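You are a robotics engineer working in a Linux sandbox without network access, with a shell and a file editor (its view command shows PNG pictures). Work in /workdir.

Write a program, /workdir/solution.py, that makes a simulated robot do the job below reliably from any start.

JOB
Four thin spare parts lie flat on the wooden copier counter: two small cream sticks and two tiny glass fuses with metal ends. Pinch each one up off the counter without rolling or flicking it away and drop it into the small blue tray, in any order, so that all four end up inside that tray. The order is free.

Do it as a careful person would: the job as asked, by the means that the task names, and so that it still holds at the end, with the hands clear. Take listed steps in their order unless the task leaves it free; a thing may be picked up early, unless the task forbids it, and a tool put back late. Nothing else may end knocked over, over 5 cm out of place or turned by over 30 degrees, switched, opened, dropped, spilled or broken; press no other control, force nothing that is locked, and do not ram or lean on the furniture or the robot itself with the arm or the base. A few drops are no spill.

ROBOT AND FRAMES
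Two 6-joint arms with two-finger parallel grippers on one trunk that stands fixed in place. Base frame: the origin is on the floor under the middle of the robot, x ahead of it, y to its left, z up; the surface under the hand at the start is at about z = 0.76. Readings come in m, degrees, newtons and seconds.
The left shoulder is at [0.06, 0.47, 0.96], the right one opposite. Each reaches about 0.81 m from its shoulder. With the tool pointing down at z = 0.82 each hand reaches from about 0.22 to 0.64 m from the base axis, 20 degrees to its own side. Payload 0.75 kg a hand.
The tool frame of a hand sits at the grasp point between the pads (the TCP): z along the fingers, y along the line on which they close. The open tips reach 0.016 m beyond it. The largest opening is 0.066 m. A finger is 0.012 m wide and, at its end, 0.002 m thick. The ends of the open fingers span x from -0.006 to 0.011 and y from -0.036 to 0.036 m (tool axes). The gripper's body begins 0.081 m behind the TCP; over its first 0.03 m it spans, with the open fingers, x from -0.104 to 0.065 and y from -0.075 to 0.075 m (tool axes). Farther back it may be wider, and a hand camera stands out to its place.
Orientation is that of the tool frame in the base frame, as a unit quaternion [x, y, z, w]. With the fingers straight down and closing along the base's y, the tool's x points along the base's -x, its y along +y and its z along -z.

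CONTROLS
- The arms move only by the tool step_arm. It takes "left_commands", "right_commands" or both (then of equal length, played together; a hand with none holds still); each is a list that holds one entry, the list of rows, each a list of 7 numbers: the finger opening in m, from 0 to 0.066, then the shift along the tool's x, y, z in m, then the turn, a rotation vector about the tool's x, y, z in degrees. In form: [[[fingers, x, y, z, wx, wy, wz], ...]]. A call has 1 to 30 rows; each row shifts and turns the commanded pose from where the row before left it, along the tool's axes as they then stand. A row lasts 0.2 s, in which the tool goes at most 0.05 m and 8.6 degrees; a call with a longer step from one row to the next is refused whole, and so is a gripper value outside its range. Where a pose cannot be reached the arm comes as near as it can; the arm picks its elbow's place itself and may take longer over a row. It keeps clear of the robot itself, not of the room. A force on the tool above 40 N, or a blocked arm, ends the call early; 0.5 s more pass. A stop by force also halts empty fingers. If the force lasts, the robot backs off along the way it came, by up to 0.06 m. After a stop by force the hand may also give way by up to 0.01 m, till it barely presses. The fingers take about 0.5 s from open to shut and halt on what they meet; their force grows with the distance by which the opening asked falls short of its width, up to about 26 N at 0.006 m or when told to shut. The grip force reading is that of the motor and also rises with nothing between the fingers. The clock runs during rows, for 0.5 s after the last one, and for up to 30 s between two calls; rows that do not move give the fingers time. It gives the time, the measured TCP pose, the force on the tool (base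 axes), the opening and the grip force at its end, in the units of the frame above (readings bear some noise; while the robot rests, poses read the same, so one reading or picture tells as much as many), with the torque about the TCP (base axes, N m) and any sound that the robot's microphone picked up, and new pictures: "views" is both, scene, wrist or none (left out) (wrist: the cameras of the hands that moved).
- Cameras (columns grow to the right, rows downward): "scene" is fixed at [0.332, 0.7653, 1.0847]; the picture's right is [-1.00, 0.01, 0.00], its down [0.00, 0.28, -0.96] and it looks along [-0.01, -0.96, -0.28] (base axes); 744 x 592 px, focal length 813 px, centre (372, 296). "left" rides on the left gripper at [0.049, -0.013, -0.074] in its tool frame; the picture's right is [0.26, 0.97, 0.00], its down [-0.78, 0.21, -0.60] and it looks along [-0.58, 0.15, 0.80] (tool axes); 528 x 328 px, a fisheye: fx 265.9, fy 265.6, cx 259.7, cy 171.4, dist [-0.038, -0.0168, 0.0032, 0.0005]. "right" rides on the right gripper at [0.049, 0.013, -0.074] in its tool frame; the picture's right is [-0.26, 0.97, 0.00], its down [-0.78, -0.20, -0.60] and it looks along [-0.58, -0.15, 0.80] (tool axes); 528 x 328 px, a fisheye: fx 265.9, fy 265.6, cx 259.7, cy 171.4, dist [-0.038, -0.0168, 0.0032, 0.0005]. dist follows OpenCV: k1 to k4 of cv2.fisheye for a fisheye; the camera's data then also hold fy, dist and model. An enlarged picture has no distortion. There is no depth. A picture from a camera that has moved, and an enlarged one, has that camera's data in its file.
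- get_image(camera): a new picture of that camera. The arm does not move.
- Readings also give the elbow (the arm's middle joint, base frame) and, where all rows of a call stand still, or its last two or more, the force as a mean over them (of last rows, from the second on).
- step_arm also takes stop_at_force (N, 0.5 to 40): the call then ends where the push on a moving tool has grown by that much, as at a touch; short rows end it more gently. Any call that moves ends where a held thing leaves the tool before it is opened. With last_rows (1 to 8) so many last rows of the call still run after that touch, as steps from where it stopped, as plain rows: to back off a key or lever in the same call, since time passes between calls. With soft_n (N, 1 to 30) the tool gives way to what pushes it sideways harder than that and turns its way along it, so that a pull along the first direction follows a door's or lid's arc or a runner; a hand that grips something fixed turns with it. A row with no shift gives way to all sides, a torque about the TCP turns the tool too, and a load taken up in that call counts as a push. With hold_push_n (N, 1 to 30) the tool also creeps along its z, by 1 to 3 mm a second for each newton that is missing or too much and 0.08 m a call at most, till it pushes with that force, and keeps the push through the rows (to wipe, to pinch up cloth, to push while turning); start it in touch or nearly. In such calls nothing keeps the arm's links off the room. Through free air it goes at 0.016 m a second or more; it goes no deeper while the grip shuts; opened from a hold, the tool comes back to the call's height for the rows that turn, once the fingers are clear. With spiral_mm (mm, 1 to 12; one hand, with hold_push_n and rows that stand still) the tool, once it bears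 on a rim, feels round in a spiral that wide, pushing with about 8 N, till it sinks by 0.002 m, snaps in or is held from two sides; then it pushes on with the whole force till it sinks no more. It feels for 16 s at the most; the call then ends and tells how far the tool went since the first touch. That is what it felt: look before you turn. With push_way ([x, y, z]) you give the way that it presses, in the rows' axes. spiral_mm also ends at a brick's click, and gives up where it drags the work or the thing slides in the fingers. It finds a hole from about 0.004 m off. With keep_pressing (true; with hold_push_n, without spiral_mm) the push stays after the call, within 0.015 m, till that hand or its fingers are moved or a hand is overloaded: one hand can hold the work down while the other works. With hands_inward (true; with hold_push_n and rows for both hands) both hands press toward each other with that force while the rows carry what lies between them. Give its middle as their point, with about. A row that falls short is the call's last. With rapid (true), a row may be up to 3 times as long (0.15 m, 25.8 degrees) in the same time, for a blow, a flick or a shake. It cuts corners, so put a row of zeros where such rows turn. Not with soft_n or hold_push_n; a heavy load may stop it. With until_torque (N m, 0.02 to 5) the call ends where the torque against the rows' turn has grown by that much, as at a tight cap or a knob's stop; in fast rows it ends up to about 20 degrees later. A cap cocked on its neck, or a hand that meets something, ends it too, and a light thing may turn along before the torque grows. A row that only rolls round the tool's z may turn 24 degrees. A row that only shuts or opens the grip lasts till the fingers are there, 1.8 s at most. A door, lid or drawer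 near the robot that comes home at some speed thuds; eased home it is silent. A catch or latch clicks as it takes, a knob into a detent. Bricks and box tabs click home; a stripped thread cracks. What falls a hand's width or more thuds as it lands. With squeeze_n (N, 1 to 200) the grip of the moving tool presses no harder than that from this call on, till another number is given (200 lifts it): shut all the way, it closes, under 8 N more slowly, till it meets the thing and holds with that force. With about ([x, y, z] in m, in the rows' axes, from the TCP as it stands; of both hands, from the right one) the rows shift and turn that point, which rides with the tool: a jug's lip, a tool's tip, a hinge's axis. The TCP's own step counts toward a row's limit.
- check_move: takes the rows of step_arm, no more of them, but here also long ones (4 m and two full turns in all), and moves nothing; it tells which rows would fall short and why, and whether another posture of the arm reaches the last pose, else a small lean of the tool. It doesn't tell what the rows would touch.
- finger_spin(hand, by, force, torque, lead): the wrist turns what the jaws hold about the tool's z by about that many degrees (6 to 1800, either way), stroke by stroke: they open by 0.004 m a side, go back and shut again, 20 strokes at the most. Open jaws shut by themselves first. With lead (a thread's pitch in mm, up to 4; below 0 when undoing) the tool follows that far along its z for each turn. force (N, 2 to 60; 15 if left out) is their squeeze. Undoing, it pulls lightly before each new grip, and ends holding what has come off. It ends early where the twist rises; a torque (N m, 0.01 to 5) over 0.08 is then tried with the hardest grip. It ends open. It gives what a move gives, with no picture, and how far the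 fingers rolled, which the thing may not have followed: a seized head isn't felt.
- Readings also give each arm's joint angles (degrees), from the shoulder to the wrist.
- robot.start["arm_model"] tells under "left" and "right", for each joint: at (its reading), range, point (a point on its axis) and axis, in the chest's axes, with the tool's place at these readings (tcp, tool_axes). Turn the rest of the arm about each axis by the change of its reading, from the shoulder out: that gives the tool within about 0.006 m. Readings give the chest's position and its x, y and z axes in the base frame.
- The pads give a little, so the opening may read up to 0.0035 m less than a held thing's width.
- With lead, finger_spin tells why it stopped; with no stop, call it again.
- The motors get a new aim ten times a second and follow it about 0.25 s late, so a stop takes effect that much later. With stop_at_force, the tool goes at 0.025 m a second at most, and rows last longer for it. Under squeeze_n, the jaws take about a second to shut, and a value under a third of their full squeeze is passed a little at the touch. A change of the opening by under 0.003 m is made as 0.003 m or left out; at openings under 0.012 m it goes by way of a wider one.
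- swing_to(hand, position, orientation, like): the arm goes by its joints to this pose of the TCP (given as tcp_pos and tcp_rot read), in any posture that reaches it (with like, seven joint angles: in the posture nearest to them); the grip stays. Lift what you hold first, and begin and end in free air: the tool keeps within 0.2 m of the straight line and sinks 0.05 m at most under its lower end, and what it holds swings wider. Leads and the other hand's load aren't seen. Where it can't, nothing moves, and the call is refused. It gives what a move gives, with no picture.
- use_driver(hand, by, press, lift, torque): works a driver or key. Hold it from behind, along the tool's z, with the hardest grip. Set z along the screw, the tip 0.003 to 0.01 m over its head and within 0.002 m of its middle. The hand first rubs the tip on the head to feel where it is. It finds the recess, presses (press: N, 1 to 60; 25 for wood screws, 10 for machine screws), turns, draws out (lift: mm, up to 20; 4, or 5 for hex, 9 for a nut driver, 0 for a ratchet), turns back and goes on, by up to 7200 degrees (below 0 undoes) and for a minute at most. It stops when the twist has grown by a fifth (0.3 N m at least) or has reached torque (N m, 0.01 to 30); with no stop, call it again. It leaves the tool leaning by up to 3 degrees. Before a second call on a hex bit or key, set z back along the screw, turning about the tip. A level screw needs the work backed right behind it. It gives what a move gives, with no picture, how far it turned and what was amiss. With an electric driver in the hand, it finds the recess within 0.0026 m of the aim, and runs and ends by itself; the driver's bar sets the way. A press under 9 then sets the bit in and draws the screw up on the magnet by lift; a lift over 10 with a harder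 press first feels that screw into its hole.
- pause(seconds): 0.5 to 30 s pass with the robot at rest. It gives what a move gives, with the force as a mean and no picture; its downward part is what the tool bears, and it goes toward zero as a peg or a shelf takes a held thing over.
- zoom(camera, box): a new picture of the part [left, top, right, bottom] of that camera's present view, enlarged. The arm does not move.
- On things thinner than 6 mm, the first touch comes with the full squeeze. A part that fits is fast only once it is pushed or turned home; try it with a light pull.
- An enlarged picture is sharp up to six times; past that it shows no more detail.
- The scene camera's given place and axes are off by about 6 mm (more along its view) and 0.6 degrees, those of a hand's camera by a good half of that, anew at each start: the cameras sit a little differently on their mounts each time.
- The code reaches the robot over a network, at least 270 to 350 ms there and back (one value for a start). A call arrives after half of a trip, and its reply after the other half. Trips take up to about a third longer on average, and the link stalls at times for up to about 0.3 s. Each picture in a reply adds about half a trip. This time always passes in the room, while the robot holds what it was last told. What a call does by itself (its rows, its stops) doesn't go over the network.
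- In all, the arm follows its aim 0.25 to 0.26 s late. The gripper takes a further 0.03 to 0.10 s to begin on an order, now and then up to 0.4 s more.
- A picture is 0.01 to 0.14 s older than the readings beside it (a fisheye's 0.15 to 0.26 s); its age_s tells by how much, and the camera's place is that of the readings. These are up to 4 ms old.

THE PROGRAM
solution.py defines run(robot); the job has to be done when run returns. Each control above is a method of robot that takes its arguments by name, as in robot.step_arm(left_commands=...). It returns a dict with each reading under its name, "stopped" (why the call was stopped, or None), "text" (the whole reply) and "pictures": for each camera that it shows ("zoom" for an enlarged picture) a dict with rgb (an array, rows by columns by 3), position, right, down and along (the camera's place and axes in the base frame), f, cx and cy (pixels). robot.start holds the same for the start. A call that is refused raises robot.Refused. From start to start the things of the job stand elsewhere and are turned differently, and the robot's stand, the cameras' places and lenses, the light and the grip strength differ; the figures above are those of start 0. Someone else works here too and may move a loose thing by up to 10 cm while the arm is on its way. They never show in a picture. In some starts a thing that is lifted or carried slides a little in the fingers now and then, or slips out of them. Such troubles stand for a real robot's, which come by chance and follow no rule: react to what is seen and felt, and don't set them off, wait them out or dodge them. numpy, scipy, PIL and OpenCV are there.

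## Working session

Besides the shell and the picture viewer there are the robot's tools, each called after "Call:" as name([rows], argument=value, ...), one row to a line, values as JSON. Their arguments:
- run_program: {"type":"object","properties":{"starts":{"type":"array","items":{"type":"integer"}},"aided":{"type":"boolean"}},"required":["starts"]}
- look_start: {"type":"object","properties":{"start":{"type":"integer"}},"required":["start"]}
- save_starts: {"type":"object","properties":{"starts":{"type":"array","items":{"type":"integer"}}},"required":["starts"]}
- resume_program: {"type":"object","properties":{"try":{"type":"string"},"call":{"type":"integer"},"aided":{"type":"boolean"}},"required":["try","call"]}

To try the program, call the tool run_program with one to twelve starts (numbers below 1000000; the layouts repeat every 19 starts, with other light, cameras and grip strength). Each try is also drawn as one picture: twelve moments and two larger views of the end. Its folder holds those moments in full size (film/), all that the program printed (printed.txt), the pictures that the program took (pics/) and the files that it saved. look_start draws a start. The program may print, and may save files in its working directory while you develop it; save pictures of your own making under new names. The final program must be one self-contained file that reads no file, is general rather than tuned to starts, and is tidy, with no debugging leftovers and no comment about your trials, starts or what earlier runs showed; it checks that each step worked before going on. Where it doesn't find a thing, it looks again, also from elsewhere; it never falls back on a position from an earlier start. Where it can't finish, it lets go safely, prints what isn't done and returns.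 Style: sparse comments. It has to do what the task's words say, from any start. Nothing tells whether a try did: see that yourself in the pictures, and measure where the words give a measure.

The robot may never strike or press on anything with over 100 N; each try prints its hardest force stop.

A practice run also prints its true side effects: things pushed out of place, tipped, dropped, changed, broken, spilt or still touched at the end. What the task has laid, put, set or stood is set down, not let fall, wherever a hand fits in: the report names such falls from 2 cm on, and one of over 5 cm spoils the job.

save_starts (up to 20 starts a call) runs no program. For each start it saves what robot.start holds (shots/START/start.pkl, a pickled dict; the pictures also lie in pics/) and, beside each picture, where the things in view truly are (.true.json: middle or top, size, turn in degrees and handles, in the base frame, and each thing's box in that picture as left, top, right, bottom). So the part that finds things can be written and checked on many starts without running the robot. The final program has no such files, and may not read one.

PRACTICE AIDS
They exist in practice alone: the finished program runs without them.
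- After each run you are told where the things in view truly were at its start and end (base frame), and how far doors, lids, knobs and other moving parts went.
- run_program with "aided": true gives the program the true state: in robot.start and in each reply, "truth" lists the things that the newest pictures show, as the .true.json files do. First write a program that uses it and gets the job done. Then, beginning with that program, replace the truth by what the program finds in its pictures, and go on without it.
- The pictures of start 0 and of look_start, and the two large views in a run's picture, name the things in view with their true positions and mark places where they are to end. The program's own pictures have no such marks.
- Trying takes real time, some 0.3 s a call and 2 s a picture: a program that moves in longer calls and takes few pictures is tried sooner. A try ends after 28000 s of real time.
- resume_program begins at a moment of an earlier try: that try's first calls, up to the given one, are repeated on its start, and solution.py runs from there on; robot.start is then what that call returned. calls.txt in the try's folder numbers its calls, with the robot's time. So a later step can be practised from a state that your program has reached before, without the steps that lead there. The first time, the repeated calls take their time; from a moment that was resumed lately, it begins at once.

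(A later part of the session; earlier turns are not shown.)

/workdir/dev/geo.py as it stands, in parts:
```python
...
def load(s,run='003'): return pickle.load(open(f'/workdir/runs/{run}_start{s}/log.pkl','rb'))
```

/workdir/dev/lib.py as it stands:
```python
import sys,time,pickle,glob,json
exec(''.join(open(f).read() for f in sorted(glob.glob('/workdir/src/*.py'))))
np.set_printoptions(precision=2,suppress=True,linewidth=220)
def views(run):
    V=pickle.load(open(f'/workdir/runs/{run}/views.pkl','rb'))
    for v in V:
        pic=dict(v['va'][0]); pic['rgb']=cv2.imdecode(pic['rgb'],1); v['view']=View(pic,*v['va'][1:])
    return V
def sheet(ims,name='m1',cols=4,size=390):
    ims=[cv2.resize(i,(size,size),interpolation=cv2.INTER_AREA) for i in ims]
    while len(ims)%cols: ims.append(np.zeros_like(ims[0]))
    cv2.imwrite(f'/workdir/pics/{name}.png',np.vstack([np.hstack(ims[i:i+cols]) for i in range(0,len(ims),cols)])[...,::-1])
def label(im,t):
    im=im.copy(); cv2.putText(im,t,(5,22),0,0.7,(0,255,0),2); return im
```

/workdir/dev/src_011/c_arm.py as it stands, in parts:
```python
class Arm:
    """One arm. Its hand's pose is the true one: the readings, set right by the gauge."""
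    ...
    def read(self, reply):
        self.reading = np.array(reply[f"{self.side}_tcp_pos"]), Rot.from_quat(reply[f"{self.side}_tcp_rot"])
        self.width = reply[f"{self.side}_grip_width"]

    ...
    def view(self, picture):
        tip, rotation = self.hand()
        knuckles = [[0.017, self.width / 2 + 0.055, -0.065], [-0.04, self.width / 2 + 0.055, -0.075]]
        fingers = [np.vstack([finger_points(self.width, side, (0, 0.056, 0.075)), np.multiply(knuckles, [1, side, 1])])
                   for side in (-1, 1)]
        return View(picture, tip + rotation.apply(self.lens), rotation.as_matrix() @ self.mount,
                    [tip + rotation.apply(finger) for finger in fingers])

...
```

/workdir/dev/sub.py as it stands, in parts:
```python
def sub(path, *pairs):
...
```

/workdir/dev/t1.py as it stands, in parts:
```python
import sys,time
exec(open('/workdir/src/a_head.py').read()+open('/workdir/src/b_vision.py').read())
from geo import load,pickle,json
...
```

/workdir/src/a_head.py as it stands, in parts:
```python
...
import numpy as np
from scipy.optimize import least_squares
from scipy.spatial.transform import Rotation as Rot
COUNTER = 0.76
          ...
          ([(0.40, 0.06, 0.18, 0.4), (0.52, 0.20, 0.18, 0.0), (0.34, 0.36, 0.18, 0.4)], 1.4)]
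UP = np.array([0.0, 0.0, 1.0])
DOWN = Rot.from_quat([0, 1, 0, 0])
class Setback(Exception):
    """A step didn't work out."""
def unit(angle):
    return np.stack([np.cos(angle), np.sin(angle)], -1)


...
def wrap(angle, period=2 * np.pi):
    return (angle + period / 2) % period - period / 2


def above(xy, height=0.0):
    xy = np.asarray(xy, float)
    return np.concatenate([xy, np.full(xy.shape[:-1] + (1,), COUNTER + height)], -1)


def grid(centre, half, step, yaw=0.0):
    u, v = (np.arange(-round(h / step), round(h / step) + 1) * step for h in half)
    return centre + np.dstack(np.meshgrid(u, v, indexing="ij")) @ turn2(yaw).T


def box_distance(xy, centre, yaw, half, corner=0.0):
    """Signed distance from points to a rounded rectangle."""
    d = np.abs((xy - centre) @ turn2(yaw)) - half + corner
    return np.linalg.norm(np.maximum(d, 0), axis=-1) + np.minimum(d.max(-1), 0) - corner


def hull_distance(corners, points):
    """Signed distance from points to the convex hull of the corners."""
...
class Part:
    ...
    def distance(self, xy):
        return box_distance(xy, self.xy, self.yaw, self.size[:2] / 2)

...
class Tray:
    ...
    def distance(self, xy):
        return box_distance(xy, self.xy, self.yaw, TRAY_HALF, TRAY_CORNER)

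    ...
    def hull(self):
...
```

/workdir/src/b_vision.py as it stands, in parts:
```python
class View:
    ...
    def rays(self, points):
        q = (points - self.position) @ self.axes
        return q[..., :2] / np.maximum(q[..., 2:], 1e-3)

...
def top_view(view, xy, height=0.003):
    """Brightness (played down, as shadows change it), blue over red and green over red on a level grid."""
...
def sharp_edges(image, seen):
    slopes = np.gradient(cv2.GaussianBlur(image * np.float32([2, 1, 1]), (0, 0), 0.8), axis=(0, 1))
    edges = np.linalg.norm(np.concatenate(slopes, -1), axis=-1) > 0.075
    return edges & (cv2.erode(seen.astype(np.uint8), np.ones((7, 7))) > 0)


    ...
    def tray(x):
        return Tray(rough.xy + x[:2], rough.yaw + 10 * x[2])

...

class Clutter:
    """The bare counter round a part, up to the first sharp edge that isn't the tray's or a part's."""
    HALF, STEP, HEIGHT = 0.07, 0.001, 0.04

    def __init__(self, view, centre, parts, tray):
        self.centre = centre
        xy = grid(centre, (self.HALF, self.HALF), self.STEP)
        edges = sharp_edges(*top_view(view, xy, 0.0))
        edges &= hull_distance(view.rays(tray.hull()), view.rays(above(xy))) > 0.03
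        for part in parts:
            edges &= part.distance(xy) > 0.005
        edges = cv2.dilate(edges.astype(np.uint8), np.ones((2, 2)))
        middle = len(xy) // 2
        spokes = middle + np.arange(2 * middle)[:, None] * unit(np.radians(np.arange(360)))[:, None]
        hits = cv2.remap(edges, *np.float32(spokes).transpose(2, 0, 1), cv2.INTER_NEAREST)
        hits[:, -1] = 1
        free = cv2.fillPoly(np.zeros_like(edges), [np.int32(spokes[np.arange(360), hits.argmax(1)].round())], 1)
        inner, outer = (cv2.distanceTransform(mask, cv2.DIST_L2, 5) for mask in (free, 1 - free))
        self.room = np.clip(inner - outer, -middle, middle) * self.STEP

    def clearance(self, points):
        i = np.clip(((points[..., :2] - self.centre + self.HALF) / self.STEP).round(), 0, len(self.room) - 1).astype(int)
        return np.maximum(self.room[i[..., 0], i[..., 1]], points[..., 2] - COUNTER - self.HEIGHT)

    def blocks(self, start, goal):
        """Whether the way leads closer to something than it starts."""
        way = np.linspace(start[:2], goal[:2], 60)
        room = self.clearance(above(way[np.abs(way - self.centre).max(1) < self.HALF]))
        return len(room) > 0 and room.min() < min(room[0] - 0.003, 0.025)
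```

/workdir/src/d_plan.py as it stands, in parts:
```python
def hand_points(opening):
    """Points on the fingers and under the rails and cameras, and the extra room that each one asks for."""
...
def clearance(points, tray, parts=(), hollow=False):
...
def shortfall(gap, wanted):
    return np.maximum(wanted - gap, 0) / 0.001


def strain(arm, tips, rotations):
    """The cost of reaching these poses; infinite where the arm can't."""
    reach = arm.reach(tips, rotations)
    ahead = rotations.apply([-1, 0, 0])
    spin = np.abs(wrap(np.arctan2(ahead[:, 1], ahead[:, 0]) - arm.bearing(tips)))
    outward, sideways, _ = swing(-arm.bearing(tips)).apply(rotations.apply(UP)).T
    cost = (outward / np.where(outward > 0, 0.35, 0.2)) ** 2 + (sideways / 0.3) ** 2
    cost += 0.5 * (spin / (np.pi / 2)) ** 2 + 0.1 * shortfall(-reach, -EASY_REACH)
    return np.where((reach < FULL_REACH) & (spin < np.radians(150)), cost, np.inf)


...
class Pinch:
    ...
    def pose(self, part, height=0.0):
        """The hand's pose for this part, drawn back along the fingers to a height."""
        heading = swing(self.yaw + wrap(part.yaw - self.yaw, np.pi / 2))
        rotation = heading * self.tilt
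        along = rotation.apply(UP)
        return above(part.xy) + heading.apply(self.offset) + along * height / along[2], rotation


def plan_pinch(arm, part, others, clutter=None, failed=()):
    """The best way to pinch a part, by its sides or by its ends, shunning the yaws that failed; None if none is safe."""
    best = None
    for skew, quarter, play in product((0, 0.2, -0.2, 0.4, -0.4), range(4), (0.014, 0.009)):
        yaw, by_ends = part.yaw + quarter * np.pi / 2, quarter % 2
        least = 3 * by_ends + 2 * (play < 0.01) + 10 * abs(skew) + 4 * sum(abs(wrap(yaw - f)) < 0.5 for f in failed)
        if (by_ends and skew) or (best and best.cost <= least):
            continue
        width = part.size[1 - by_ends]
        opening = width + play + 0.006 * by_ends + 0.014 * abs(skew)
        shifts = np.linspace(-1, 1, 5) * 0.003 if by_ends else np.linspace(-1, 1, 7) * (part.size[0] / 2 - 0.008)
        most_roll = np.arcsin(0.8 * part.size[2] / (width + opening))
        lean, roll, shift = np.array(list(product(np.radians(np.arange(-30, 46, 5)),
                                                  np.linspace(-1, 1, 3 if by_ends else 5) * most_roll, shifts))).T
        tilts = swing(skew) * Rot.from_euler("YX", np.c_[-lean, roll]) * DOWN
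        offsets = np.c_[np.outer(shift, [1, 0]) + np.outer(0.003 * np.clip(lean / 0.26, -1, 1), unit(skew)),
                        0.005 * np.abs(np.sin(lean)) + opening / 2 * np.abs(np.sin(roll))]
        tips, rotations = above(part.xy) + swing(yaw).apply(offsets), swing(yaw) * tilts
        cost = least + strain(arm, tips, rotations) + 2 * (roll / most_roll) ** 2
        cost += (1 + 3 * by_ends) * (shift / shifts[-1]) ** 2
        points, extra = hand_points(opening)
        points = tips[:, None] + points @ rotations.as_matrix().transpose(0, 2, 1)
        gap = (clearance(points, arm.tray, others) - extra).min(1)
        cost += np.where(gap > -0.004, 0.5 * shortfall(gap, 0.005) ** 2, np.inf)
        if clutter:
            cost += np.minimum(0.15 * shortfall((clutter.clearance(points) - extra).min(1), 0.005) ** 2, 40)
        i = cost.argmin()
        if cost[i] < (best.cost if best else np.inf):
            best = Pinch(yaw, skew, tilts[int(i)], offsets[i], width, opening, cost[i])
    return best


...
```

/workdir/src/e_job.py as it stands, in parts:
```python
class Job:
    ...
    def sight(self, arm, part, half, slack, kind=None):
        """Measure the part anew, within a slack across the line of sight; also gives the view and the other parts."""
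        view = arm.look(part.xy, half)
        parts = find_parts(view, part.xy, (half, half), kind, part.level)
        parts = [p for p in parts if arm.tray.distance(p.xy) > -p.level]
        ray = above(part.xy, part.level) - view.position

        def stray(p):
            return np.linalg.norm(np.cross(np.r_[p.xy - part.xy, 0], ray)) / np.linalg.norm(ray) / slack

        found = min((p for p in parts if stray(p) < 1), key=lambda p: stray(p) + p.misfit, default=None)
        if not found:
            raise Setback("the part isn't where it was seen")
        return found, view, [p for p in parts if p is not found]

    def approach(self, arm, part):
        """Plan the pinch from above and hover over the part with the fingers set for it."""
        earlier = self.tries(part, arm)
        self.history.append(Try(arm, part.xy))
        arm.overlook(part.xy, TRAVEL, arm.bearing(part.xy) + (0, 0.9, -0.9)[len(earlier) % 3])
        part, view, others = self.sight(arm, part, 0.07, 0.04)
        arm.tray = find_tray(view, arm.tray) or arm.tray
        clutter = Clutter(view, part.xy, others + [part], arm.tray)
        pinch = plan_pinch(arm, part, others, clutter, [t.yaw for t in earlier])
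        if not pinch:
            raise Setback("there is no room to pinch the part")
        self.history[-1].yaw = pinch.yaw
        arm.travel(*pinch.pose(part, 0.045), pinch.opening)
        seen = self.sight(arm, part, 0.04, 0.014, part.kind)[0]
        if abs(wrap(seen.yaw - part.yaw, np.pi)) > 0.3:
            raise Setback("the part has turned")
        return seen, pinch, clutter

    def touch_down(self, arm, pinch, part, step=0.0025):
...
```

```bash
cd /workdir/dev; cat > t22.py <<'E'
from lib import *
from multiprocessing import Pool
class R: start=pickle.load(open('/workdir/shots/0/start.pkl','rb'))
L=pickle.load(open('layouts.pkl','rb'))
def world(k):
    comb=np.array([t['centre'][:2] for t in L[k] if t['name']=='comb punch'][0],float); o=comb-[0.73,0.07]
    B=[(comb,(0.13,0.17),0.03),(comb+[0.06,0],(0.06,0.15),0.1),(o+[0.709,0.44],(0.1215,0.14),0.1),(o+[0.75,-0.36],(0.125,0.165),0.04),(o+[0.53,-0.32],(0.016,0.031),0.02),(o+[0.53,-0.32],(0.016,0.016),0.078)]
    t=[t for t in L[k] if t['name']=='label dish'][0]
    P=[Part(np.array(t['centre'][:2]),np.radians(t['yaw']+90),'stick' if 'sad' in t['name'] else 'fuse') for t in L[k][:4]]
    return B,Tray(np.array(t['centre'][:2]),np.radians(t['yaw'])),P,o
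def true_gap(B,pts): return np.min([np.maximum(box_distance(pts[...,:2],c,0,np.array(h)),pts[...,2]-COUNTER-z) for c,h,z in B],0)
class C(Clutter):
    def __init__(s,B,centre):
        s.centre=centre; xy=grid(centre,(s.HALF,s.HALF),s.STEP); s.room=np.minimum(true_gap(B,above(xy,-1)),0.07)
def one(seed):
    rng=np.random.default_rng(seed); k=rng.integers(19); B,tray,P,o=world(k); i=rng.integers(4); p=P[i]; others=P[:i]+P[i+1:]
    for _ in range(99):
        xy=p.xy+rng.uniform(0.06,0.1)*unit(rng.uniform(0,7))
        if min(true_gap(B,above(xy,-1)),tray.distance(xy),*(q.distance(xy) for q in others))>0.021 and xy[0]>o[0]+0.31: break
    p=Part(xy,p.yaw,p.kind); best=None
    if min(np.linalg.norm(xy-[0.06,s]) for s in(0.47,-0.47))<0.56 and true_gap(B,above(xy,-1))>0.06 and tray.distance(xy)>0.05: return dict(k=k,i=i,xy=xy,cost=0,gap=0.02,sight=0.02,lean=0,easy=1)
    for side in('left','right'):
        arm=Arm(R,side); arm.tray=tray
        if np.linalg.norm(xy-arm.shoulder[:2])>0.76: continue
        q=plan_pinch(arm,p,others,C(B,xy))
        if q and(best is None or q.cost<best[0].cost): best=q,arm
    if not best: return dict(k=k,i=i,xy=xy,cost=np.inf,gap=0,sight=0,lean=0)
    q,arm=best; tip,rot=q.pose(p); gap=min(true_gap(B,q.pose(p,h)[0]+rot.apply(hand_points(q.opening)[0])).min() for h in(0,0.02,0.045))
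    sight=min(true_gap(B,np.linspace(above(xy,0.003),q.pose(p,h)[0]+rot.apply(arm.lens),40)).min() for h in(0,0.018,0.045))
    return dict(k=k,i=i,xy=xy,cost=q.cost,gap=gap,sight=sight,lean=np.degrees(np.arccos(-rot.apply(UP)[2])),skew=q.skew,w=q.width,side=arm.side)
if __name__=='__main__':
    O=Pool().map(one,range(int(sys.argv[1])),10); pickle.dump(O,open('t22.pkl','wb')); n=len(O)
    f=lambda c: f'{100*sum(map(c,O))/n:.1f}%'
    print('none',f(lambda o:o['cost']==np.inf),'collide>3mm',f(lambda o:o['gap']<-0.003),'graze',f(lambda o:-0.003<=o['gap']<0),'blocked',f(lambda o:o['sight']<0.004 and o['gap']>=-0.003 and o['cost']<np.inf),'lean>=35',f(lambda o:o['lean']>34),'skew',f(lambda o:o.get('skew',0)!=0),'ends',f(lambda o:o.get('w',0)>0.02))
    for o in sorted(O,key=lambda o:(o['k'],o['i'])):
        if o['cost']==np.inf or o['gap']<-0.003 or o['sight']<0.004: print(o['k'],o['i'],(o['xy']*1000).round(),f"cost{o['cost']:.0f} gap{o['gap']*1000:.0f} sight{o['sight']*1000:.0f} lean{o['lean']:.0f}",o.get('skew'),o.get('w'),o.get('side'))
E
nproc; time OMP_NUM_THREADS=1 python3 t22.py 1500
```

```text
2
none 0.0% collide>3mm 2.6% graze 0.7% blocked 0.2% lean>=35 3.0% skew 0.4% ends 2.3%
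0 1 [ 570. -300.] cost1 gap7 sight-7 lean5 0 0.008 right
1 2 [555. 343.] cost2 gap-7 sight33 lean7 0 0.0065 left
1 2 [622. 267.] cost2 gap-34 sight-8 lean16 0 0.0065 left
1 2 [539. 313.] cost0 gap-10 sight49 lean0 0 0.0065 left
2 3 [ 486. -348.] cost2 gap-3 sight20 lean7 0 0.0065 right
3 2 [528. 316.] cost1 gap-7 sight22 lean5 0 0.0065 left
3 2 [496. 360.] cost1 gap-10 sight42 leannan 0 0.0065 left
3 2 [517. 315.] cost1 gap-24 sight19 lean5 0 0.0065 left
3 2 [506. 310.] cost0 gap-13 sight31 leannan 0 0.0065 left
3 2 [491. 360.] cost1 gap-10 sight46 lean0 0 0.0065 left
3 2 [520. 326.] cost1 gap-26 sight16 lean5 0 0.0065 left
4 2 [507. 246.] cost1 gap-14 sight30 lean5 0 0.0065 left
4 2 [519. 213.] cost1 gap-23 sight15 lean5 0 0.0065 left
4 2 [528. 198.] cost3 gap-10 sight24 lean0 0 0.032 left
4 2 [497. 245.] cost0 gap-10 sight41 lean5 0 0.0065 left
4 2 [496. 216.] cost0 gap-11 sight41 lean0 0 0.0065 left
4 2 [517. 234.] cost0 gap-20 sight20 lean0 0 0.0065 left
7 2 [561. 265.] cost6 gap-42 sight-25 lean20 0 0.032 left
8 0 [518. 215.] cost0 gap-10 sight40 lean0 0 0.008 left
8 3 [ 551. -279.] cost2 gap-7 sight24 lean26 0 0.0065 right
9 2 [622. 242.] cost2 gap-29 sight28 lean25 0 0.0065 left
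9 3 [ 596. -231.] cost2 gap-6 sight18 lean7 0 0.0065 right
9 3 [ 592. -242.] cost1 gap-6 sight7 lean7 0 0.0065 right
9 3 [ 587. -262.] cost1 gap1 sight-0 lean6 0 0.0065 right
12 3 [ 647. -314.] cost4 gap-12 sight28 lean15 0 0.0065 right
14 3 [ 633. -123.] cost23 gap-12 sight12 lean41 -0.4 0.0065 right
15 0 [551. 216.] cost0 gap-26 sight5 lean5 0 0.008 left
15 0 [521. 227.] cost0 gap-7 sight27 lean5 0 0.008 left
15 0 [549. 212.] cost0 gap-25 sight8 lean5 0 0.008 left
15 0 [532. 218.] cost0 gap-10 sight22 lean0 0 0.008 left
15 0 [486. 233.] cost0 gap-10 sight54 lean0 0 0.008 left
15 0 [550. 214.] cost0 gap-25 sight7 lean5 0 0.008 left
15 0 [495. 231.] cost0 gap-10 sight47 lean0 0 0.008 left
16 1 [ 476. -216.] cost3 gap7 sight4 leannan 0 0.04 right
16 2 [530. 306.] cost2 gap-8 sight18 lean10 0 0.0065 left
16 2 [505. 329.] cost0 gap-19 sight33 lean0 0 0.0065 left
17 0 [574. 308.] cost0 gap-10 sight32 lean0 0 0.008 left
17 0 [555. 309.] cost0 gap-10 sight49 lean0 0 0.008 left
17 0 [540. 313.] cost0 gap-10 sight60 lean0 0 0.008 left
17 0 [592. 314.] cost3 gap-6 sight25 lean10 0 0.008 left
17 3 [ 594. -175.] cost1 gap-3 sight31 lean20 0 0.0065 right
17 3 [ 561. -197.] cost0 gap-4 sight30 lean5 0 0.0065 right/workdir/dev/t22.py:30: RuntimeWarning: invalid value encountered in arccos
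  return dict(k=k,i=i,xy=xy,cost=q.cost,gap=gap,sight=sight,lean=np.degrees(np.arccos(-rot.apply(UP)[2])),skew=q.skew,w=q.width,side=arm.side)
/workdir/dev/t22.py:30: RuntimeWarning: invalid value encountered in arccos
  return dict(k=k,i=i,xy=xy,cost=q.cost,gap=gap,sight=sight,lean=np.degrees(np.arccos(-rot.apply(UP)[2])),skew=q.skew,w=q.width,side=arm.side)

real	3m30.503s
user	6m17.378s
sys	0m35.491s
```

```bash
cd /workdir/dev; cp -r ../src src_013; python3 - <<'E'
from sub import sub
s=open('/workdir/src/b_vision.py').read()
i=s.index('class Clutter:')
s=s[:i]+'''class Clutter:
    """The bare counter round a part, up to the first sharp edge that isn't the tray's or a part's."""
    HALF, STEP = 0.07, 0.001

    def __init__(self, view, centre, parts, tray):
        self.centre = centre
        xy = grid(centre, (self.HALF, self.HALF), self.STEP)
        image, seen = top_view(view, xy, 0.0)
        edges = sharp_edges(image, seen) & (hull_distance(view.rays(tray.hull()), view.rays(above(xy))) > 0.03)
        for part in parts:
            edges &= part.distance(xy) > 0.005
        edges = cv2.dilate(edges.astype(np.uint8), np.ones((2, 2)))
        middle = len(xy) // 2
        spokes = middle + np.arange(2 * middle)[:, None] * unit(np.radians(np.arange(360)))[:, None]
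        hits = cv2.remap(edges, *np.float32(spokes).transpose(2, 0, 1), cv2.INTER_NEAREST)
        hits[:, -1] = 1
        free = cv2.fillPoly(np.zeros_like(edges), [np.int32(spokes[np.arange(360), hits.argmax(1)].round())], 1)
        nearest_seen = distance_transform_edt(~binary_erosion(seen, iterations=4), return_indices=True)[1]
        free &= free[tuple(nearest_seen)]
        inner, outer = (cv2.distanceTransform(mask, cv2.DIST_L2, 5) for mask in (free, 1 - free))
        self.map = np.clip(inner - outer, -middle, middle) * self.STEP

    def room(self, xy):
        i = np.clip(np.rint((xy - self.centre + self.HALF) / self.STEP).astype(int), 0, len(self.map) - 1)
        return self.map[i[..., 0], i[..., 1]]

    def blocks(self, start, goal):
        """Whether the way leads closer to something than it starts."""
        way = np.linspace(start[:2], goal[:2], 60)
        room = self.room(way[np.abs(way - self.centre).max(1) < self.HALF])
        return len(room) > 0 and room.min() < min(room[0] - 0.003, 0.025)


'''
open('/workdir/src/b_vision.py','w').write(s)
sub('src/a_head.py',("from scipy.optimize","from scipy.ndimage import binary_erosion, distance_transform_edt\nfrom scipy.optimize"),
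("UP = np.array([0.0","# Heights that a thing beside a part may have, and how likely each one is taken to be.\nCLUTTER = ((0.04, 1.0), (0.07, 0.3), (0.095, 0.15))\nUP = np.array([0.0"))
sub('src/d_plan.py',("def strain(",'''def crowding(points, extra, clutter):
    """The cost of coming near things whose height isn't known."""
    room, cost = clutter.room(points[..., :2]), 0
    for height, weight in CLUTTER:
        gap = (np.maximum(room, points[..., 2] - COUNTER - height) - extra).min(1)
        cost += 30 * weight * np.log1p(0.005 * shortfall(gap, 0.005 * weight) ** 2)
    return cost


def strain('''),
("product((0, 0.2, -0.2, 0.4, -0.4), range(4)","product((0, 0.2, -0.2, 0.4, -0.4, 0.7, -0.7), range(4)"),
("        opening = width + play + 0.006 * by_ends + 0.014 * abs(skew)\n","        opening = (width + play + 0.006 * by_ends) / np.cos(skew) + 0.01 * np.tan(abs(skew))\n"),
('''        points = tips[:, None] + points @ rotations.as_matrix().transpose(0, 2, 1)
''','''        sight = np.linspace(0.2 * arm.lens, arm.lens, 5)
        points, sight = (tips[:, None] + p @ rotations.as_matrix().transpose(0, 2, 1) for p in (points, sight))
'''),
("            cost += np.minimum(0.15 * shortfall((clutter.clearance(points) - extra).min(1), 0.005) ** 2, 40)\n",
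 "            cost += crowding(points, extra, clutter) + 0.5 * crowding(sight, 0, clutter)\n"))
sub('src/e_job.py',('''        parts = [p for p in parts if arm.tray.distance(p.xy) > -p.level]
''','''        parts = [p for p in parts if arm.tray.distance(p.xy) > -p.level]
        aligned = [p for p in parts if not kind or abs(wrap(p.yaw - part.yaw, np.pi)) < 0.2]
'''),("min((p for p in parts if stray(p) < 1)","min((p for p in aligned if stray(p) < 1)"),
('''        seen = self.sight(arm, part, 0.04, 0.014, part.kind)[0]
        if abs(wrap(seen.yaw - part.yaw, np.pi)) > 0.3:
            raise Setback("the part has turned")
        return seen, pinch, clutter
''','''        return self.sight(arm, part, 0.045, 0.018, part.kind)[0], pinch, clutter
'''))
E
python3 - <<'E'
s=open('t22.py').read()
s=s.replace("s.room=np.minimum(true_gap(B,above(xy,-1)),0.07)","s.map=np.minimum(true_gap(B,above(xy,-1)),0.07); (OLD and setattr(s,'room',s.map))")
s=s.replace("from lib import *","from lib import *\nimport os\nOLD=os.environ.get('OLD')\nif OLD: exec(''.join(open(f).read() for f in sorted(glob.glob('/workdir/dev/src_013/*.py'))))\nif os.environ.get('CL'): CLUTTER=eval(os.environ['CL'])\ndef real(o): return np.vstack([hand_points(o)[0][:-10],list(product((-0.109,0,0.06),(-0.075,0,0.075),(-0.097,))),list(product((0.06,),(-0.03,0.03),(-0.083,)))])")
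s=s.replace("rot.apply(hand_points(q.opening)[0])","rot.apply(real(q.opening))")
s=s.replace("(o+[0.53,-0.32],(0.016,0.016),0.078)]","(o+[0.53,-0.32],(0.016,0.016),0.078),(o+[0.45,0.35],(0.0525,0.075),-0.1),(o+[0.43,-0.43],(0.038,0.0635),-0.1)]")
s=s.replace("np.arccos(-rot.apply(UP)[2])","np.arccos(min(1,-rot.apply(UP)[2]))")
s=s.replace("    for _ in range(99):\n        xy=p.xy+","    if seed<0: k,i=divmod(-seed-1,4); B,tray,P,o=world(k); p=P[i]; others=P[:i]+P[i+1:]; xy=p.xy\n    for _ in range(99*(seed>=0)):\n        xy=p.xy+").replace("default_rng(seed)","default_rng(abs(seed))")
s=s.replace("O=Pool().map(one,range(int(sys.argv[1])),10)","O=Pool().map(one,range(int(sys.argv[1])) if int(sys.argv[1]) else range(-76,0),10)")
s=s.replace("o['gap']<-0.003 or o['sight']<0.004: print","o['gap']<-0.0045 or o['sight']<0.004 or (not int(sys.argv[1]) and (o['lean']>24 or o.get('skew') or o.get('w',0)>0.02)): print").replace("o['gap']<-0.003","o['gap']<-0.0045").replace("-0.003<=o","-0.0045<=o").replace(">=-0.003",">=-0.0045")
s=s.replace("if min(np.linalg","if seed>=0 and min(np.linalg")
open('t22.py','w').write(s)
E
export OMP_NUM_THREADS=1; echo OLD; OLD=1 python3 t22.py 0; echo NEW; python3 t22.py 0; echo OLD; OLD=1 python3 t22.py 1500 | head -1
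```

```text
OLD
none 0.0% collide>3mm 0.0% graze 1.3% blocked 0.0% lean>=35 0.0% skew 0.0% ends 2.6%
6 0 [483.  -7.] cost2 gap27 sight67 lean30 0 0.008 left
10 1 [567. -48.] cost3 gap12 sight33 lean30 0 0.008 right
10 3 [561. -96.] cost4 gap14 sight39 lean20 0 0.032 right
12 1 [ 612. -123.] cost2 gap38 sight44 lean30 0 0.008 right
13 1 [ 422. -120.] cost18 gap11 sight101 lean31 0 0.008 right
14 3 [ 572. -125.] cost4 gap28 sight38 lean20 0 0.032 right
NEW
none 0.0% collide>3mm 0.0% graze 1.3% blocked 0.0% lean>=35 0.0% skew 0.0% ends 2.6%
6 0 [483.  -7.] cost3 gap33 sight67 lean25 0 0.008 left
10 1 [567. -48.] cost3 gap14 sight33 lean30 0 0.008 right
10 3 [561. -96.] cost4 gap14 sight39 lean20 0 0.032 right
12 1 [ 612. -123.] cost2 gap38 sight44 lean30 0 0.008 right
13 1 [ 422. -120.] cost18 gap11 sight101 lean31 0 0.008 right
14 3 [ 572. -125.] cost4 gap28 sight38 lean20 0 0.032 right
OLD
none 0.0% collide>3mm 2.0% graze 1.9% blocked 0.2% lean>=35 3.1% skew 0.5% ends 2.6%
```

```bash
cd /workdir/dev; export OMP_NUM_THREADS=1; time python3 t22.py 1500
```

```text
none 0.0% collide>3mm 1.1% graze 1.4% blocked 0.1% lean>=35 3.1% skew 1.3% ends 2.9%
0 1 [ 570. -300.] cost3 gap5 sight-7 lean3 0 0.008 right
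1 2 [625. 276.] cost8 gap-11 sight-6 lean11 0 0.0065 left
1 2 [527. 329.] cost6 gap-23 sight60 lean10 0 0.032 left
1 2 [622. 267.] cost9 gap-16 sight-2 lean12 0 0.0065 left
3 2 [496. 360.] cost4 gap-5 sight40 lean16 0 0.0065 left
4 2 [507. 246.] cost4 gap-7 sight30 lean10 0 0.0065 left
4 2 [519. 213.] cost3 gap-8 sight27 lean7 0 0.0065 left
4 2 [517. 234.] cost3 gap-8 sight23 lean7 0 0.0065 left
5 2 [483. 267.] cost2 gap-23 sight64 lean10 0 0.0065 left
5 2 [483. 242.] cost1 gap-12 sight67 lean5 0 0.0065 left
9 2 [575. 297.] cost14 gap-23 sight63 lean10 0 0.032 left
12 1 [ 619. -217.] cost1 gap-6 sight49 lean20 0 0.008 right
12 3 [ 647. -314.] cost13 gap-6 sight28 lean16 0 0.0065 right
15 0 [551. 216.] cost4 gap-10 sight10 lean6 0 0.008 left
15 0 [549. 212.] cost5 gap-10 sight13 lean6 0 0.008 left
15 0 [550. 214.] cost5 gap-10 sight11 lean6 0 0.008 left
15 2 [478. 227.] cost6 gap-21 sight64 lean8 0 0.0065 left
16 2 [530. 306.] cost3 gap-12 sight22 lean7 0 0.0065 left
real	4m9.556s
user	7m32.205s
sys	0m39.772s
```

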